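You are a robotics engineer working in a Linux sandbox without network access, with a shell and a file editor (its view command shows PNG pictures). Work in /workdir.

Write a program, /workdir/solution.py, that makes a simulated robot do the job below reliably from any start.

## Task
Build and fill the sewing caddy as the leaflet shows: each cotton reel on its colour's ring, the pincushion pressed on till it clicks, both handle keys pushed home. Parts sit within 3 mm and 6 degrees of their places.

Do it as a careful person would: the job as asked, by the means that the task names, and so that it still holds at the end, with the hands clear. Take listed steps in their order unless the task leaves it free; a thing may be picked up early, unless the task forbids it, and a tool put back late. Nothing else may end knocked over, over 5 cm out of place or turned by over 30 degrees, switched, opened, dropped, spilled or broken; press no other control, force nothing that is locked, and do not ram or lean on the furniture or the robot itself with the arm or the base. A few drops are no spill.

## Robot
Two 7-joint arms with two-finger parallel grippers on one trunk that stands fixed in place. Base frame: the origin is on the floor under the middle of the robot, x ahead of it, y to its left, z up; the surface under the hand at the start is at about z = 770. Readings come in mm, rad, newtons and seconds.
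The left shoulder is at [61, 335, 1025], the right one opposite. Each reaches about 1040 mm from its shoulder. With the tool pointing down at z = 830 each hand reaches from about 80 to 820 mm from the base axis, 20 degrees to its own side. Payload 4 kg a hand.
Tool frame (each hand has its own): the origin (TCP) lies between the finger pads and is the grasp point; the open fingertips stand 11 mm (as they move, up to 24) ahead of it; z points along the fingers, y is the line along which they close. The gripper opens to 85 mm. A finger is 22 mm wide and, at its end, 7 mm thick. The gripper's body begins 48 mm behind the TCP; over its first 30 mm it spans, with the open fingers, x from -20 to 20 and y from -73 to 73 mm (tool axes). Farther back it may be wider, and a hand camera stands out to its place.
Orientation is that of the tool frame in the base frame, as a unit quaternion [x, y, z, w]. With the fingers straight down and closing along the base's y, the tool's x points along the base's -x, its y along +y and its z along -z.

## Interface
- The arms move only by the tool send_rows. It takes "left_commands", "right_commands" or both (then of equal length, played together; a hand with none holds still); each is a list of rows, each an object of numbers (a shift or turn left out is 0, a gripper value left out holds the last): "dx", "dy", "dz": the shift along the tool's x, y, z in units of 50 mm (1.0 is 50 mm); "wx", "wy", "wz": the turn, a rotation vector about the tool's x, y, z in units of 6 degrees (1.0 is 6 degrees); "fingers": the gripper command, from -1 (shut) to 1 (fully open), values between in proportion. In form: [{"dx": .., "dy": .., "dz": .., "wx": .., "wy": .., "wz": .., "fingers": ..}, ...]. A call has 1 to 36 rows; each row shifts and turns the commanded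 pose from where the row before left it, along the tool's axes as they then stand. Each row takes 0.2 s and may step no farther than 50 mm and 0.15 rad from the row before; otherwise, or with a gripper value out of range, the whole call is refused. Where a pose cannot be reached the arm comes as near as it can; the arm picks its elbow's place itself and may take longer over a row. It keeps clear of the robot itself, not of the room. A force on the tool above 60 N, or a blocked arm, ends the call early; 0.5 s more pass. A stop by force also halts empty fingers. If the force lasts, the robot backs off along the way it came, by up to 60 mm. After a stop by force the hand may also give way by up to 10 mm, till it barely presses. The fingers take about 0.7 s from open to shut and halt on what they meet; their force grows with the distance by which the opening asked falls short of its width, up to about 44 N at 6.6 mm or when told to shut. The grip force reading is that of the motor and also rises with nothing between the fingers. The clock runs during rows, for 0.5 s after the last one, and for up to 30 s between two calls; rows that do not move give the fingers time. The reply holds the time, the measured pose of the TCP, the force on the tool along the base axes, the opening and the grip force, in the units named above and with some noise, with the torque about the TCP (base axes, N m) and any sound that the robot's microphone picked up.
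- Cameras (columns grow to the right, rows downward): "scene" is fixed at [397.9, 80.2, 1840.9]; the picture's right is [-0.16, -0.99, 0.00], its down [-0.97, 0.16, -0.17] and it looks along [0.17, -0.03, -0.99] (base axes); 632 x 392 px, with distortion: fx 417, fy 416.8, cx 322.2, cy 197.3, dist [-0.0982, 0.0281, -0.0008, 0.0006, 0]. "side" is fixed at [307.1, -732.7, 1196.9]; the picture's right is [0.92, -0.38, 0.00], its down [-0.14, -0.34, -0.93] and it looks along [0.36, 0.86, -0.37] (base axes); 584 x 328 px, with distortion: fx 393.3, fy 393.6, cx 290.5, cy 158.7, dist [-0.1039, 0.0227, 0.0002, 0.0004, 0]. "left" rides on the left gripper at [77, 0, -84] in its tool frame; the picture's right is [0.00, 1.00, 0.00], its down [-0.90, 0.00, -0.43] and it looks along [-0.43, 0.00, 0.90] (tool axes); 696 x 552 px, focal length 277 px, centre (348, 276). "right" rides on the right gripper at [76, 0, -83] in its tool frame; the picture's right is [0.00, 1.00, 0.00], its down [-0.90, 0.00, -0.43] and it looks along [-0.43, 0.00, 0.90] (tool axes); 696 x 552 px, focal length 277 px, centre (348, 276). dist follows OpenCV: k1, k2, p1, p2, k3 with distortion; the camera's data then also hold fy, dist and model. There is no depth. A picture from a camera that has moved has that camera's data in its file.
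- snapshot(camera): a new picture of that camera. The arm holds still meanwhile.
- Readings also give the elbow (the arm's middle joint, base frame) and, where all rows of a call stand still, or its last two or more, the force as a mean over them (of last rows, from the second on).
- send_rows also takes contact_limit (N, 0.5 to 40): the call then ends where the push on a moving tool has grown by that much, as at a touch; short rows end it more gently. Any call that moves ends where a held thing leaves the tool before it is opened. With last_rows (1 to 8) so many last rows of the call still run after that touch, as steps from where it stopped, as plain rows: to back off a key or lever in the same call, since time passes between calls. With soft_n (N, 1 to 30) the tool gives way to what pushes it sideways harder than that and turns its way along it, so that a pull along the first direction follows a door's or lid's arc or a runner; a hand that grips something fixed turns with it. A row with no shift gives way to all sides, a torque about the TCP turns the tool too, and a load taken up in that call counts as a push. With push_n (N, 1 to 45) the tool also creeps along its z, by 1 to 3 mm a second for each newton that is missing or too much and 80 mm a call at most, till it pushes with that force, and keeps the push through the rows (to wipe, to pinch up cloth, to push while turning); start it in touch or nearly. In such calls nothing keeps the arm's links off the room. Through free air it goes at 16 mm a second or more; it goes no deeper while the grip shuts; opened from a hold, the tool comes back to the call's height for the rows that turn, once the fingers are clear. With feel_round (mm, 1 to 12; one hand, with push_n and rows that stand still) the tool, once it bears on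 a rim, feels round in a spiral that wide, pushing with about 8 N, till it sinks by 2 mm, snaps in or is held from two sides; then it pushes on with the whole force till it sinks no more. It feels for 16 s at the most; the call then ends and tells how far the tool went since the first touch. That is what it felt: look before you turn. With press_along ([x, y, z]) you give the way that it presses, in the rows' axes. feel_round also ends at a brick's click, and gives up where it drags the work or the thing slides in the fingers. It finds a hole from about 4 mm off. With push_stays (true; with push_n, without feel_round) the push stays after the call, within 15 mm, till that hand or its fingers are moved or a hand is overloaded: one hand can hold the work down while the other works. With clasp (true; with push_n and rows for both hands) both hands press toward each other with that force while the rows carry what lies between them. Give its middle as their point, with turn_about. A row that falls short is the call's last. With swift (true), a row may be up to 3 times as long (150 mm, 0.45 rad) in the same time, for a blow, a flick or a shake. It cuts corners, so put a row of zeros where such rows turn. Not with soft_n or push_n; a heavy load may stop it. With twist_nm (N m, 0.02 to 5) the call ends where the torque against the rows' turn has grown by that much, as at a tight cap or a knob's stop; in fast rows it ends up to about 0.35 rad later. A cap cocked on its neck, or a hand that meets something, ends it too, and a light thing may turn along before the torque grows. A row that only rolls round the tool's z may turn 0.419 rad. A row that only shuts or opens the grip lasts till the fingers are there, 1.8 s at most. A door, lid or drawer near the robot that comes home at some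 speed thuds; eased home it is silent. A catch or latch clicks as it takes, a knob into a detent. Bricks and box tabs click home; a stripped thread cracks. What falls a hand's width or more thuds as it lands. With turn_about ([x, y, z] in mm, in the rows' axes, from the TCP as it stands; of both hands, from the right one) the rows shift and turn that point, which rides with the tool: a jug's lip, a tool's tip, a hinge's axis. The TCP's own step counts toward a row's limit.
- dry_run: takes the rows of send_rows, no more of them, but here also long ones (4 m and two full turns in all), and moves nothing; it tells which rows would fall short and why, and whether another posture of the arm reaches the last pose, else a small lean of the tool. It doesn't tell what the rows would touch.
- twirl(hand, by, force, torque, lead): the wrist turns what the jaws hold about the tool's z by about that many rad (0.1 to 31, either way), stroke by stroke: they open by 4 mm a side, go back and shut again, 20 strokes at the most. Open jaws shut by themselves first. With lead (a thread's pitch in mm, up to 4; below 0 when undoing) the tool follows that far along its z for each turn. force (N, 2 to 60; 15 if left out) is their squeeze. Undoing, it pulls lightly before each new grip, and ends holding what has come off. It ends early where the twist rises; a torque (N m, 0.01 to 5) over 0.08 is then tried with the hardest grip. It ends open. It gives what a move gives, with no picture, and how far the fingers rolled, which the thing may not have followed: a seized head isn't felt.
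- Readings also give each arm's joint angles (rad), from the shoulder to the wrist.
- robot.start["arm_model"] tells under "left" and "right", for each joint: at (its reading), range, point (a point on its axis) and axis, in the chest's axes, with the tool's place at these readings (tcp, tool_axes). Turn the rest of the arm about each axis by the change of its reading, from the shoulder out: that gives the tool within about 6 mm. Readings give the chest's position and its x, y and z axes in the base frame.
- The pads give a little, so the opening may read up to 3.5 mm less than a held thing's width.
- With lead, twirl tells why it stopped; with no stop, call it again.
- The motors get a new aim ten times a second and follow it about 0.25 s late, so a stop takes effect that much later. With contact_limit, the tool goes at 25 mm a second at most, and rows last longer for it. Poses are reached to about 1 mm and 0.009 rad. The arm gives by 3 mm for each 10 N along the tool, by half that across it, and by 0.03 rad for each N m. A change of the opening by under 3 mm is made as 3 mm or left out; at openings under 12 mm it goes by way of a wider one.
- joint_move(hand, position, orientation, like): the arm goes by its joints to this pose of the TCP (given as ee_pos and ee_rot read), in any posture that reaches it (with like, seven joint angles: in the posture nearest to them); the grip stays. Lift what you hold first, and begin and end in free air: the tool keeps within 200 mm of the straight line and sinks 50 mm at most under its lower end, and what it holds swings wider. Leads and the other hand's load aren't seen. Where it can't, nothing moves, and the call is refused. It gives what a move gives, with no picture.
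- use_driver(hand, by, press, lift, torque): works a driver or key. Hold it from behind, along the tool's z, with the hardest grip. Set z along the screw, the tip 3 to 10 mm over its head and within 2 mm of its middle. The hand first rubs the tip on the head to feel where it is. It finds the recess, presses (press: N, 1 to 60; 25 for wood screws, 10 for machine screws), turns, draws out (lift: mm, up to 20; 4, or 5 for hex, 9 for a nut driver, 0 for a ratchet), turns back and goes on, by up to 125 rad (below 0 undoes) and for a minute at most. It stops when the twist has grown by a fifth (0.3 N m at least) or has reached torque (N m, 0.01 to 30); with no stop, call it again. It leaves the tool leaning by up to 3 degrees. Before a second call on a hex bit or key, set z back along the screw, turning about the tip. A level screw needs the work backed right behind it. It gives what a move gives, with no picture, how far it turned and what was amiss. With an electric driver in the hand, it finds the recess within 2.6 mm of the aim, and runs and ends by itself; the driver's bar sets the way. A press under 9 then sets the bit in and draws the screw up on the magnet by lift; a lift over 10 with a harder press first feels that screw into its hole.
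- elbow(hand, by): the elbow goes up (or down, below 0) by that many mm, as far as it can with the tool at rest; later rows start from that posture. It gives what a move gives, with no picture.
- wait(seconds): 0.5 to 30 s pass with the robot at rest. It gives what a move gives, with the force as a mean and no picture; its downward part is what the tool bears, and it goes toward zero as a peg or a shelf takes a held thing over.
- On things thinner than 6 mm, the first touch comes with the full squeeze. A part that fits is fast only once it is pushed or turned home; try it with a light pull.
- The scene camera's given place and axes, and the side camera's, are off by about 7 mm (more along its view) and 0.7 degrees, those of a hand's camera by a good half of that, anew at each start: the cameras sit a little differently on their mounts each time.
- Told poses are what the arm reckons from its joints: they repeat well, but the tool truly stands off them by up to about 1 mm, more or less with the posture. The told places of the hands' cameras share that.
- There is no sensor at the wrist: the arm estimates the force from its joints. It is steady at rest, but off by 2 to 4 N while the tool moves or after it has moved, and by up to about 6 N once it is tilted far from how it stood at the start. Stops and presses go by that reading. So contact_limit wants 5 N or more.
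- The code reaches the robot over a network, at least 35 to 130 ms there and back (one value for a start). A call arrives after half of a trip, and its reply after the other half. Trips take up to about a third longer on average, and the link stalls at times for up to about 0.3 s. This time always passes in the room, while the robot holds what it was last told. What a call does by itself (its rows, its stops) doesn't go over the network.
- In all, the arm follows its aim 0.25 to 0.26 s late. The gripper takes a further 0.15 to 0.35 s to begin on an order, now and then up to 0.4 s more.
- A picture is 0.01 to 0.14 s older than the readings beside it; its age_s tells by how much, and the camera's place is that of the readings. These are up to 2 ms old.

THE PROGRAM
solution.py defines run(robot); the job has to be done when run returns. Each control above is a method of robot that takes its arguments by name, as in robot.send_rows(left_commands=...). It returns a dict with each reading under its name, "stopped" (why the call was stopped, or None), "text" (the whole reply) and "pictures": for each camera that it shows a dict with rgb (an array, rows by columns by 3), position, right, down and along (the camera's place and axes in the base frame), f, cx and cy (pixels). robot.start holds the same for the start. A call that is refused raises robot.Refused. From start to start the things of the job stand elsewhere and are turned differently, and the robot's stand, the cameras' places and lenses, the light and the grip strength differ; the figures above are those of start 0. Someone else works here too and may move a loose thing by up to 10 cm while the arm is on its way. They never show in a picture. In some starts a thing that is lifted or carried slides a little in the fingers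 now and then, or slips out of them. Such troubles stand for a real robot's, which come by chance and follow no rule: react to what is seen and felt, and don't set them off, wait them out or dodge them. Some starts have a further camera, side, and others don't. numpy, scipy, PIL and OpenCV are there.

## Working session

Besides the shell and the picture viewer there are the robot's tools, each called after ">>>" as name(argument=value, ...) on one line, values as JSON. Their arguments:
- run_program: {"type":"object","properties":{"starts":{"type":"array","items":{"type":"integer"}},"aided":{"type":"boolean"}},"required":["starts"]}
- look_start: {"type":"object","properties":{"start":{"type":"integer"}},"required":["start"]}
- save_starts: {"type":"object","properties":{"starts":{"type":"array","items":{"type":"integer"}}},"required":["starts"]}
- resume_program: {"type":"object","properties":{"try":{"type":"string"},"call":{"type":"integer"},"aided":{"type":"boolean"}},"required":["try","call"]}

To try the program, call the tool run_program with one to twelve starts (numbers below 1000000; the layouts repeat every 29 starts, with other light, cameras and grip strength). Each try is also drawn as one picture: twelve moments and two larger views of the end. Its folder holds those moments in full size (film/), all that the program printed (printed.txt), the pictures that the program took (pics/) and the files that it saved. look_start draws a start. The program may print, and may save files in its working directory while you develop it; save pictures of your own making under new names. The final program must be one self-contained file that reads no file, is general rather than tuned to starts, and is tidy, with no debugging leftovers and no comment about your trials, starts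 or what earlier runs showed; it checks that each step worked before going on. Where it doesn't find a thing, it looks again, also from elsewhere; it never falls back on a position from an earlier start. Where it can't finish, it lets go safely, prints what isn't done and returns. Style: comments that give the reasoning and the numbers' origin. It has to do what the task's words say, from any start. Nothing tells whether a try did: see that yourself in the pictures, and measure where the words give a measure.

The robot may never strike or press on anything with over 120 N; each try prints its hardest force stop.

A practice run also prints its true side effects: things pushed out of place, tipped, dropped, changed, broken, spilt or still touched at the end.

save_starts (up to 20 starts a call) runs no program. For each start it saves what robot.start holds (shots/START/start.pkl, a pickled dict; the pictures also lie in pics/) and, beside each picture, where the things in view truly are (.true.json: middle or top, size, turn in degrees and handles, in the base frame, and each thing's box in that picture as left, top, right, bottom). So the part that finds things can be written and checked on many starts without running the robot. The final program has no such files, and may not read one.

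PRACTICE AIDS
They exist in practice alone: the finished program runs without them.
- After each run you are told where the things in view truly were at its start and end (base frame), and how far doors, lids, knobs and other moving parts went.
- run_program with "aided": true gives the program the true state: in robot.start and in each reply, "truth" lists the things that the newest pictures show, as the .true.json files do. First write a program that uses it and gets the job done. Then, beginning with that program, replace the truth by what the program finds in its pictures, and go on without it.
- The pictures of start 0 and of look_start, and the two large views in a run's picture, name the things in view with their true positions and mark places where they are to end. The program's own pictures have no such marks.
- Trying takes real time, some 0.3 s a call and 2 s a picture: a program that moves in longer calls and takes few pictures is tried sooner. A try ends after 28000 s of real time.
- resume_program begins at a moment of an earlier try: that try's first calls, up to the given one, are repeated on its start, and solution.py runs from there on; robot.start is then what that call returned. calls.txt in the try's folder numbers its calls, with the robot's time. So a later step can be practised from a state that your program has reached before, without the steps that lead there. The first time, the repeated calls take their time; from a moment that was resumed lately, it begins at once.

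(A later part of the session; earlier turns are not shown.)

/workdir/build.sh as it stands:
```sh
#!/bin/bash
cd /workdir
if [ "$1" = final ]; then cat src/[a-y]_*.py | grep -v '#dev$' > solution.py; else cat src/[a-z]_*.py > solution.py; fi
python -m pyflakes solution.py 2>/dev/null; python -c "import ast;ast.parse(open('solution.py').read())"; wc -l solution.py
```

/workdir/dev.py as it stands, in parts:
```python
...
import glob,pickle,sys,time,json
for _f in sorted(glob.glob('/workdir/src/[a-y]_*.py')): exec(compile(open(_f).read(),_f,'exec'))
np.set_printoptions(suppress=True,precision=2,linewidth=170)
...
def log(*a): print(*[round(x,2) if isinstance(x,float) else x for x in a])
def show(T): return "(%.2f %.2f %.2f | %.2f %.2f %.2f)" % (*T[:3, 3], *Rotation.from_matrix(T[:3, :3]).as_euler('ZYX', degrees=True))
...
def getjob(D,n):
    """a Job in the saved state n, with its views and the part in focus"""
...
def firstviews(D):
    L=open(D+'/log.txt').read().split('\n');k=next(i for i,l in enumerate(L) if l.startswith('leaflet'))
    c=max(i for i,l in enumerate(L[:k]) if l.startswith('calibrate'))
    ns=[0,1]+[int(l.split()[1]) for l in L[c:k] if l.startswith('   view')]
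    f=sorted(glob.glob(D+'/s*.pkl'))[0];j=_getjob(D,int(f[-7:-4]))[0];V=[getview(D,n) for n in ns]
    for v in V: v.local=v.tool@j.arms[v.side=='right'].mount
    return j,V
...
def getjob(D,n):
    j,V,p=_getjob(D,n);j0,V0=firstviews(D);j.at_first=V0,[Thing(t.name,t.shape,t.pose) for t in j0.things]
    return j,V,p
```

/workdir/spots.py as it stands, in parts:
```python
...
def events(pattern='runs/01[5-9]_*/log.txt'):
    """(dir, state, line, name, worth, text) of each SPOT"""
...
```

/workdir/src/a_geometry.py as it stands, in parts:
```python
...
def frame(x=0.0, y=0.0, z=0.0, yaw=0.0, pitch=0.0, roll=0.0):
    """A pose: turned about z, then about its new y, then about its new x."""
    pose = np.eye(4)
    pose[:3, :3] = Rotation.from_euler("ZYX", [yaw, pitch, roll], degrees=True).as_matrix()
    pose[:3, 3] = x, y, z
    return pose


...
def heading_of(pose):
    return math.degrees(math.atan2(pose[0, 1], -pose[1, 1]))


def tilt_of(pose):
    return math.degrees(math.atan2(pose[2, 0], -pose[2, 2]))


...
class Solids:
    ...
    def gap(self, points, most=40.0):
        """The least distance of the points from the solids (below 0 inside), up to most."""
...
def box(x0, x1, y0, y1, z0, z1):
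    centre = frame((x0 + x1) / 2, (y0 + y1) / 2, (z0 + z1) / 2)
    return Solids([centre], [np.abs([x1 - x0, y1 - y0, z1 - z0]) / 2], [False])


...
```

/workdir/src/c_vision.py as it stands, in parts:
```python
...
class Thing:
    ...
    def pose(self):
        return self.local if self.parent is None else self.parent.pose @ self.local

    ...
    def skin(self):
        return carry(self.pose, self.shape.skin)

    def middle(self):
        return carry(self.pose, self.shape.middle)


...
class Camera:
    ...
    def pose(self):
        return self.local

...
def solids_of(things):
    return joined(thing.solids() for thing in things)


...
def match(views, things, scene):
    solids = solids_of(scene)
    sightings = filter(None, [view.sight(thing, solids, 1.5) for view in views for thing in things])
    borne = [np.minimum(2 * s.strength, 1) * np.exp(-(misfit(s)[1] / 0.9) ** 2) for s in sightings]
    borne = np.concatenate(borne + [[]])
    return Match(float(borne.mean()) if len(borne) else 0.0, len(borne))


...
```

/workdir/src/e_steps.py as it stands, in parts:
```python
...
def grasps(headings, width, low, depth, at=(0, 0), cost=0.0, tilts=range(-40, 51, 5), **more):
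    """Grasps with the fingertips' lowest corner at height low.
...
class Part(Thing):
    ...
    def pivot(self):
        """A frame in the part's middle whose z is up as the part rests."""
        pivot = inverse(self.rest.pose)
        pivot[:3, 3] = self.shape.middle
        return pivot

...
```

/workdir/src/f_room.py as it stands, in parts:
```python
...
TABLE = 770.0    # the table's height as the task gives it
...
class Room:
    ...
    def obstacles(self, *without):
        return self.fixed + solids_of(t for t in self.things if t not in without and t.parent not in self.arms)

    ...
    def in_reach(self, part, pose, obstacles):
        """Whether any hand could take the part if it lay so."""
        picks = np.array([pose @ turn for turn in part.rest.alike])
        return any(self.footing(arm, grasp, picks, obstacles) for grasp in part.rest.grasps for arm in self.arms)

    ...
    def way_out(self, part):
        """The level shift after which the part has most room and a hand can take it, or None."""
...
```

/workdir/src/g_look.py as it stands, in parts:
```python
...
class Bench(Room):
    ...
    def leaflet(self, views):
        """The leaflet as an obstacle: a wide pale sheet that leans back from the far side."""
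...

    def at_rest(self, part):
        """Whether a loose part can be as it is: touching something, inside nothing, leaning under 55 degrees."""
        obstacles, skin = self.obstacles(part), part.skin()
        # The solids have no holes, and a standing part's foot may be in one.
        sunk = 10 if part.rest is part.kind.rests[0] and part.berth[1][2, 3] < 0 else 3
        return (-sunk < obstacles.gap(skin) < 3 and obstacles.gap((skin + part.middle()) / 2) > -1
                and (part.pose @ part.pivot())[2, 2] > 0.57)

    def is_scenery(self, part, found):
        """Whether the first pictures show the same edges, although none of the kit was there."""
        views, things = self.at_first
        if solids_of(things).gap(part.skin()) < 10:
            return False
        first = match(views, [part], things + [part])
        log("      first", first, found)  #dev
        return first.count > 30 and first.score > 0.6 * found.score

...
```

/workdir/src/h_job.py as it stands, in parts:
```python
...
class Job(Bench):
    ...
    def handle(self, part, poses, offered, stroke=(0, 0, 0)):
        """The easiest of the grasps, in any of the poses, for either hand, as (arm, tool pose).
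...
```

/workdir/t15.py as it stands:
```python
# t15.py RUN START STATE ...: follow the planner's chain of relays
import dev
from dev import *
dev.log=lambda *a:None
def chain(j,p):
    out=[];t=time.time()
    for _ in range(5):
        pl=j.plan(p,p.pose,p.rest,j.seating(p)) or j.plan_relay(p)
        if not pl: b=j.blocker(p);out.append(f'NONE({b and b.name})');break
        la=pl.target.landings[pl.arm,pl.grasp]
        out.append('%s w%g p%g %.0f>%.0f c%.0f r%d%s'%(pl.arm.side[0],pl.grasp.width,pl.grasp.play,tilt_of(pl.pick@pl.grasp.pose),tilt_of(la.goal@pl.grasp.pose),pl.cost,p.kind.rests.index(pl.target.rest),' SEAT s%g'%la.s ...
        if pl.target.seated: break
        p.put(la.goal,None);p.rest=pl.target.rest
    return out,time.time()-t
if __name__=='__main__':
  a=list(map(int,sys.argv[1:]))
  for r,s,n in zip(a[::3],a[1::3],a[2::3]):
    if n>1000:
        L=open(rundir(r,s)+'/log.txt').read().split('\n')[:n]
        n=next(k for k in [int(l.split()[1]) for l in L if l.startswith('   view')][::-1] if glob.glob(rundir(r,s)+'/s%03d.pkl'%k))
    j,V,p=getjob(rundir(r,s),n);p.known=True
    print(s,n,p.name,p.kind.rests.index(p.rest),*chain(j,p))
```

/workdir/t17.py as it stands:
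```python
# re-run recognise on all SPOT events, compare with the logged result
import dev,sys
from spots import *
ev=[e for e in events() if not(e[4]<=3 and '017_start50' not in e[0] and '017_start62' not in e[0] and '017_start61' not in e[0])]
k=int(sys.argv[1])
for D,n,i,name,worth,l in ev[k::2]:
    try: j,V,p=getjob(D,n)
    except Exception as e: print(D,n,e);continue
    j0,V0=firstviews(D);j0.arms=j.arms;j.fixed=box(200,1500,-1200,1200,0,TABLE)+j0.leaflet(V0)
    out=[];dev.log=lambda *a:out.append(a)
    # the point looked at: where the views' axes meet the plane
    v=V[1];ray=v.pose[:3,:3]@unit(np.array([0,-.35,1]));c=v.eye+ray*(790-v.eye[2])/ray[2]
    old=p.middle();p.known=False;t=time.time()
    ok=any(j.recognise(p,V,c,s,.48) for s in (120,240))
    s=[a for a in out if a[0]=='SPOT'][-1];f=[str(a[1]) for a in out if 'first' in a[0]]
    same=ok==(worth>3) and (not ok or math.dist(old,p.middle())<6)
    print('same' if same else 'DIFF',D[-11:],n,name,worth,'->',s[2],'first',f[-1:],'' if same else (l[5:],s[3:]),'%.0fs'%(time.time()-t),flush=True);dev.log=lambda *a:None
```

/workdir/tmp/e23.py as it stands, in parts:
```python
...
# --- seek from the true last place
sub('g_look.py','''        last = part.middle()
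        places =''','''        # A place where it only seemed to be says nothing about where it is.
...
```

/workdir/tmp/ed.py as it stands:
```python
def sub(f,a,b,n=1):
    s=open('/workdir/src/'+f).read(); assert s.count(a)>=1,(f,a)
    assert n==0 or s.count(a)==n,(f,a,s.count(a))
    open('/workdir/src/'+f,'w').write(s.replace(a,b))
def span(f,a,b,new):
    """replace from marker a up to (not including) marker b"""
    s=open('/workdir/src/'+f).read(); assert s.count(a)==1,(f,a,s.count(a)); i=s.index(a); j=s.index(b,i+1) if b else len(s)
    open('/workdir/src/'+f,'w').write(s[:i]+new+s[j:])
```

```bash
cd /workdir; cat > t18.py <<'E'
import dev,re
from dev import *
from t15 import chain
dev.log=lambda *a:None
for f in sorted(glob.glob('runs/01[3-7]_*/log.txt')):
    D='/workdir/'+f[:-8];seen=set()
    for l in open(f):
        m=re.match(r'TROUBLE no hand can take the (.*) as it lies call (\d+)',l)
        if m and 'start57' not in D:
            try: j,V,_=getjob(D,-int(m[2]))
            except Exception as e: print(D,e);continue
            j0,V0=firstviews(D);j0.arms=j.arms;j.fixed=box(200,1500,-1200,1200,0,TABLE)+j0.leaflet(V0)
            P=[p for p in j.parts if p.name==m[1] and not p.known] or [p for p in j.parts if p.name==m[1] and p.parent is None]
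            if not P: continue
            p=P[0];key=tuple((p.middle()/10).round())
            if key in seen: continue
            seen.add(key);p.known=True;t=time.time()
            w=j.way_out(p)
            print(D[-11:],m[2],p.name,p.kind.rests.index(p.rest),show(p.pose@p.pivot()),'reach',j.in_reach(p,p.pose,j.obstacles(p)),'way',w,'%.0fs'%(time.time()-t),flush=True)
            if w is not None:
                top = frame(*p.middle()[:2], p.skin()[:, 2].max())
                try: a,pose=j.handle(p,[top @ frame(yaw=yaw) for yaw in range(0, 360, 15)],grasps([0], 0, 0, 0, tilts=range(-10, 21, 5)), w);print('   ',a.side,tilt_of(pose),heading_of(pose))
                except Trouble as e: print('   ',e)
E
timeout 550 python3 t18.py; cat tmp/t17[ab].txt | grep -c same; cat tmp/t17[ab].txt | grep -v ^same | cut -c1-260
```

```text
013_start44 284 pin 1 (608.84 48.17 810.91 | 38.81 -0.11 0.00) reach True way None 0s
/015_start1 605 reel 1 (457.75 136.44 821.39 | 168.28 0.00 0.00) reach True way None 1s
015_start34 740 reel 1 (625.86 -165.66 820.18 | -13.94 89.24 -176.60) reach True way None 0s
015_start34 967 key 2 (544.78 346.29 776.80 | 128.40 -1.94 2.43) reach False way [-8.  0.  0.] 3s
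    left 9.999999999999998 75.0
015_start41 625 pin 1 (688.16 -289.67 794.26 | 131.16 -0.00 -0.00) reach True way None 0s
015_start42 804 pin 1 (616.16 -52.91 808.66 | 86.02 0.05 -0.00) reach True way None 1s
015_start42 1050 reel 1 (620.22 14.64 820.72 | 116.74 0.00 0.00) reach True way None 0s
015_start43 458 reel 1 (727.92 -299.73 784.10 | 93.16 0.00 -0.00) reach True way None 2s
015_start43 648 handle bar 0 (676.37 89.58 774.49 | 172.45 0.07 0.04) reach True way None 0s
015_start43 656 handle bar 0 (675.38 88.90 776.12 | 172.65 -0.04 0.76) reach True way None 0s
017_start50 289 pin 1 (872.23 -281.74 787.88 | 89.86 0.71 0.09) reach False way None 20s
017_start50 321 pin 1 (872.20 -347.24 789.71 | 90.64 -2.38 0.02) reach False way None 18s
017_start50 330 pin 1 (870.17 -345.02 797.01 | 91.65 -7.12 -0.05) reach False way None 21s
017_start56 256 pin 1 (853.36 -298.12 778.62 | 89.96 -1.62 -0.04) reach False way None 19s
017_start62 499 upright 2 (1060.12 311.23 788.93 | -1.16 4.47 -4.87) reach True way None 1s
017_start62 585 upright 1 (1038.35 302.84 779.97 | 2.52 -3.25 8.08) reach True way None 0s
017_start65 285 pin 1 (852.28 -79.61 785.15 | 91.83 -2.53 0.13) reach False way None 21s
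017_start67 161 thimble 1 (612.99 -60.42 799.13 | 91.89 0.00 -0.00) reach False way [4.    6.928 0.   ] 4s
    left 5.0 -14.999999999999998
46
DIFF 015_start34 149 pincushion 6.7 -> 3.0 first ['0.19/192'] ('pincushion 6.7 0.48/214 (188.51 -480.15 790.17 | -86.86 -2.45 0.17) 1 None', (0.37/242, '(188.47 -479.40 790.14 | -86.86 -2.45 0.17)', 1, None)) 102s
DIFF 015_start34 126 pincushion 4.3 -> 3.0 first [] ('pincushion 4.3 0.53/74 (188.13 479.63 791.21 | 86.37 -2.14 0.00) 1 None', (0.39/83, '(188.08 478.88 791.18 | 86.37 -2.14 0.00)', 1, None)) 100s
DIFF 015_start34 170 pincushion 4.6 -> 3.0 first [] ('pincushion 4.6 0.51/74 (188.42 479.71 791.02 | 86.58 -2.49 -0.00) 1 None', (0.38/83, '(188.38 478.96 790.98 | 86.58 -2.49 -0.00)', 1, None)) 116s
```

```bash
cd /workdir; cat tmp/t17[ab].txt | grep -c same; cat tmp/t17[ab].txt | grep -v ^same | cut -c1-280 | grep -v start34; python3 -c "
from spots import *
print(len([e for e in events() if not(e[4]<=3 and '017_start50' not in e[0] and '017_start62' not in e[0] and '017_start61' not in e[0])]))"
```

```text
97
DIFF 015_start41 81 pincushion 6.2 -> 13.5 first [] ('pincushion 6.2 0.49/214 (528.82 -109.07 825.91 | 121.20 65.96 -13.19) 1 None', (0.66/256, '(532.73 -115.77 841.22 | 7.70 0.85 10.19)', 0, None)) 49s
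287
```

```bash
cd /workdir; kill -- -$(cat /tmp/bash_jobs.1000/568be03249dc/pid); cat tmp/t17[ab].txt | grep ^same | grep -o "first \['[0-9./]*" | cut -c9- | sort | tr '\n' ' '; sed -i 's/^ev=.*/ev=[e for e in events("runs\/017_*\/log.txt") if ("start50" in e[0] and e[3]=="pin" and e[2] in (407,470,497)) or ("start61" in e[0] and e[3]=="handle bar" and e[2]<1000) or ("start62" in e[0] and e[3] in ("pin","upright") and e[2]<800) or ("start5" in e[0] and "start50" not in e[0] and e[3] in ("pin","pincushion")) or ("start65" in e[0] and e[3]=="pin")];print(len(ev))/' t17.py; sed -i 's/for s in (120,240)/for s in (120,240)[:1+(name=="upright")]/' t17.py; (timeout 560 python3 t17.py 0 > tmp/t17a.txt 2>&1 & timeout 560 python3 t17.py 1 > tmp/t17b.txt 2>&1; wait); echo;  cat tmp/t17[ab].txt | sort -k2,3 | cut -c1-260
```

```text
0.00/285 0.00/297 0.00/351 0.00/414 0.01/294 0.01/311 0.01/97 0.02/187 0.02/244 0.02/289 0.02/341 0.02/353 0.03/200 0.03/210 0.03/226 0.03/408 0.04/358 0.04/624 0.10/332 0.11/134 0.12/246 0.19/46 0.21/176 0.35/216 0.35/76 0.45/218 
45
45
DIFF 017_start50 72 pin 3.0 -> 11.6 first [] ('pin 3.0 0.02/160 (707.48 -357.67 912.73 | 1.49 0.13 -0.01) 0 None', (0.65/173, '(696.05 -352.50 828.22 | -80.63 -10.39 19.17)', 0, None)) 12s
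DIFF 017_start50 78 pin 8.8 -> 11.6 first [] ('pin 8.8 0.57/192 (872.23 -281.74 787.88 | 89.86 0.71 0.09) 1 None', (0.71/142, '(695.47 -352.53 826.09 | -80.50 -11.04 18.53)', 0, None)) 10s
DIFF 017_start50 81 pin 10.5 -> 11.7 first ['0.25/94'] ('pin 10.5 0.59/212 (872.20 -347.24 789.71 | 90.64 -2.38 0.02) 1 None', (0.74/126, '(695.53 -353.11 828.72 | -80.53 -10.71 18.14)', 0, None)) 20s
same 017_start56 103 pin 9.6 -> 9.6 first []  19s
same 017_start56 108 pin 8.5 -> 9.2 first ['0.32/154']  23s
same 017_start56 45 pincushion 14.3 -> 14.5 first []  44s
same 017_start56 56 pin 10.7 -> 11.2 first ['0.02/280']  15s
same 017_start56 67 pin 6.6 -> 6.6 first ['0.35/152']  22s
DIFF 017_start56 71 pin 11.0 -> 6.0 first ['0.41/153'] ('pin 11.0 0.62/210 (853.36 -298.12 778.62 | 89.96 -1.62 -0.04) 1 None', (0.51/132, '(746.60 -325.57 813.69 | -75.37 -0.44 -2.16)', 0, 'reel rack')) 21s
DIFF 017_start56 74 pin 11.0 -> 9.8 first ['0.28/126'] ('pin 11.0 0.60/214 (854.17 -297.09 780.08 | 89.65 -2.39 0.00) 1 None', (0.57/212, '(854.20 -278.67 781.43 | 88.93 -0.19 0.01)', 1, None)) 23s
same 017_start56 87 pin 18.0 -> 18.7 first []  21s
same 017_start56 92 pin 18.7 -> 18.5 first []  20s
DIFF 017_start57 53 pincushion 8.8 -> 8.3 first [] ('pincushion 8.8 0.57/174 (478.63 -119.52 801.93 | 7.86 -1.16 2.22) 0 None', (0.57/173, '(479.76 -119.53 794.70 | 7.66 0.81 2.19)', 2, None)) 44s
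same 017_start57 76 pincushion 11.8 -> 12.5 first ['0.00/241']  43s
same 017_start61 161 handle bar 3.0 -> 3.0 first []  14s
same 017_start61 161 handle bar 3.0 -> 3.0 first []  14s
DIFF 017_start61 164 handle bar 3.0 -> 21.7 first ['0.11/808'] ('handle bar 3.0 0.04/29 (629.99 60.71 977.08 | -27.58 -0.16 -0.46) 0 None', (0.68/528, '(630.95 57.64 872.97 | 150.81 1.52 -11.20)', 0, None)) 15s
DIFF 017_start61 164 handle bar 3.0 -> 21.7 first ['0.11/808'] ('handle bar 3.0 0.04/29 (629.99 60.71 977.08 | -27.58 -0.16 -0.46) 0 None', (0.68/528, '(630.95 57.64 872.97 | 150.81 1.52 -11.20)', 0, None)) 16s
DIFF 017_start61 167 handle bar 3.0 -> 23.7 first ['0.11/810'] ('handle bar 3.0 0.06/500 (629.99 60.71 977.08 | -27.58 -0.16 -0.46) 0 None', (0.68/615, '(630.53 57.84 872.47 | 150.67 1.21 -11.02)', 0, None)) 14s
DIFF 017_start61 167 handle bar 3.0 -> 23.7 first ['0.11/810'] ('handle bar 3.0 0.06/500 (629.99 60.71 977.08 | -27.58 -0.16 -0.46) 0 None', (0.68/615, '(630.53 57.84 872.47 | 150.67 1.21 -11.02)', 0, None)) 15s
same 017_start61 170 handle bar 3.0 -> 3.0 first []  14s
same 017_start61 170 handle bar 3.0 -> 3.0 first []  14s
same 017_start61 173 handle bar 3.0 -> 3.0 first ['0.20/642']  14s
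same 017_start61 173 handle bar 3.0 -> 3.0 first ['0.20/642']  14s
same 017_start61 176 handle bar 3.0 -> 3.0 first []  13s
same 017_start61 176 handle bar 3.0 -> 3.0 first []  14s
same 017_start61 179 handle bar 3.0 -> 3.0 first []  13s
same 017_start61 179 handle bar 3.0 -> 3.0 first []  13s
same 017_start61 182 handle bar 3.0 -> 3.0 first []  13s
same 017_start61 182 handle bar 3.0 -> 3.0 first []  13s
DIFF 017_start62 137 upright 3.0 -> 29.1 first [] ('upright 3.0 0.08/293 (764.50 274.69 920.29 | -101.36 0.15 -0.18) 0 None', (0.78/584, '(858.20 341.19 774.84 | -71.12 -0.09 -0.03)', 1, None)) 47s
DIFF 017_start62 137 upright 7.7 -> 29.1 first [] ('upright 7.7 0.53/223 (1060.12 311.23 788.93 | -1.16 4.47 -4.87) 2 None', (0.78/584, '(858.20 341.19 774.84 | -71.12 -0.09 -0.03)', 1, None)) 51s
DIFF 017_start62 140 upright 3.0 -> 32.2 first ['0.11/107'] ('upright 3.0 0.22/196 (1060.12 311.23 788.93 | -1.16 4.47 -4.87) 2 None', (0.87/512, '(858.15 340.69 774.31 | -71.03 0.02 -0.01)', 1, None)) 152s
DIFF 017_start62 72 pin 5.7 -> 3.0 first ['0.51/240'] ('pin 5.7 0.60/57 (690.88 124.86 844.83 | -0.00 0.05 -0.33) 0 None', (0.60/57, '(690.88 124.86 844.83 | -0.00 0.05 -0.33)', 0, None)) 8s
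same 017_start62 72 pin 3.0 -> 3.0 first ['0.51/240']  10s
same 017_start65 115 pin 7.8 -> 7.9 first ['0.42/188']  15s
same 017_start65 69 pin 6.8 -> 7.4 first ['0.41/140']  19s
DIFF 017_start65 74 pin 3.0 -> 7.5 first ['0.45/140'] ('pin 3.0 0.34/166 (713.97 -74.72 773.42 | 94.00 -0.01 0.00) 1 None', (0.51/168, '(714.52 -75.79 773.78 | 94.59 0.01 -0.00)', 1, None)) 11s
DIFF 017_start65 74 pin 3.0 -> 7.5 first ['0.45/140'] ('pin 3.0 0.34/166 (713.97 -74.72 773.42 | 94.00 -0.01 0.00) 1 None', (0.51/168, '(714.52 -75.79 773.78 | 94.59 0.01 -0.00)', 1, None)) 14s
same 017_start65 77 pin 9.8 -> 10.5 first ['0.29/142']  12s
same 017_start65 80 pin 3.0 -> 3.0 first ['0.30/146']  17s
same 017_start65 80 pin 3.0 -> 3.0 first ['0.30/146']  19s
same 017_start65 83 pin 3.0 -> 3.0 first ['0.40/140']  19s
same 017_start65 83 pin 3.0 -> 3.0 first ['0.40/140']  20s
same 017_start65 86 pin 10.1 -> 9.9 first ['0.06/204']  13s
```

```bash
cd /workdir/tmp; cat > e25.py <<'E'
from ed import *
span('g_look.py','    def at_rest(self','    def is_scenery(','''    def at_rest(self, part):
        """Whether a loose part can be as it is: borne by something, inside nothing, leaning under 55 degrees."""
        skin, obstacles = part.skin(), self.obstacles(part)
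        borne = skin[:, 2].min() < TABLE + 3 or solids_of(t for t in self.things if t is not part).gap(skin) < 3
        # The solids have no holes, and a standing part's foot may be in one.
        sunk = 10 if part.rest is part.kind.rests[0] and part.berth[1][2, 3] < 0 else 3
        inside = obstacles.gap(skin) < -sunk or obstacles.gap((skin + part.middle()) / 2) < -1
        return borne and not inside and (part.pose @ part.pivot())[2, 2] > 0.57

''')
E
python3 e25.py; cd ..; ./build.sh; grep -H 'END real' runs/017_*/log.txt | cut -c6-80; for s in 50 56 61 62 63 64 65 66 67; do grep -o " t [0-9.]* " runs/017_start$s/log.txt | tail -1; done | tr '\n' ' '; ls -la --time-style=full-iso runs/017_*/log.txt | awk '{print $7,$9}' | cut -c1-8,19-; cat tmp/t17[ab].txt | grep -i 'start65' | head -3 | cut -c1-100
```

```text
2232 solution.py
017_start50/log.txt:END real 2855.22 cpu 387.83
017_start56/log.txt:END real 2723.94 cpu 394.48
017_start57/log.txt:END real 23037.56 cpu 7396.03
017_start61/log.txt:END real 4019.06 cpu 788.52
017_start62/log.txt:END real 4004.94 cpu 1304.44
017_start63/log.txt:END real 2828.9 cpu 287.7
017_start64/log.txt:END real 2304.87 cpu 156.07
017_start65/log.txt:END real 3348.63 cpu 445.3
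017_start66/log.txt:END real 2297.46 cpu 196.61
017_start67/log.txt:END real 1251.99 cpu 184.56
 t 1319.2   t 1243.6   t 2105.5   t 1610.5   t 1406.2   t 1046.4   t 1625.2   t 1090.6   t 561.2  13:58:42 runs/017_start50/log.txt
13:56:31 runs/017_start56/log.txt
19:35:52 runs/017_start57/log.txt
14:18:59 runs/017_start61/log.txt
14:19:44 runs/017_start62/log.txt
14:00:20 runs/017_start63/log.txt
13:50:23 runs/017_start64/log.txt
14:06:56 runs/017_start65/log.txt
13:50:20 runs/017_start66/log.txt
13:31:58 runs/017_start67/log.txt
DIFF 017_start65 74 pin 3.0 -> 7.5 first ['0.45/140'] ('pin 3.0 0.34/166 (713.97 -74.72 773.42 | 94.
same 017_start65 77 pin 9.8 -> 10.5 first ['0.29/142']  12s
same 017_start65 80 pin 3.0 -> 3.0 first ['0.30/146']  17s
```

```bash
cd /workdir; ./build.sh; cp -r src tmp/src_018; echo "DROP.update({'divider':.4,'ribbon spool':.6,'thimble':.6,'pincushion':.6,'pin':.25,'reel':.25,'upright':.4,'handle bar':.5,'key':.5})" >> solution.py; tail -3 solution.py; grep -n PATIENCE solution.py
```

```text
2232 solution.py
        log(traceback.format_exc()); print(traceback.format_exc()[-600:])
    log('END real', time.time() - _T0, 'cpu', time.process_time())
DROP.update({'divider':.4,'ribbon spool':.6,'thimble':.6,'pincushion':.6,'pin':.25,'reel':.25,'upright':.4,'handle bar':.5,'key':.5})
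1781:PATIENCE = 3000    # seconds: three times as long as the job takes without trouble
2069:            if self.arms[0].clock > PATIENCE:
2198:PATIENCE = 2400
```

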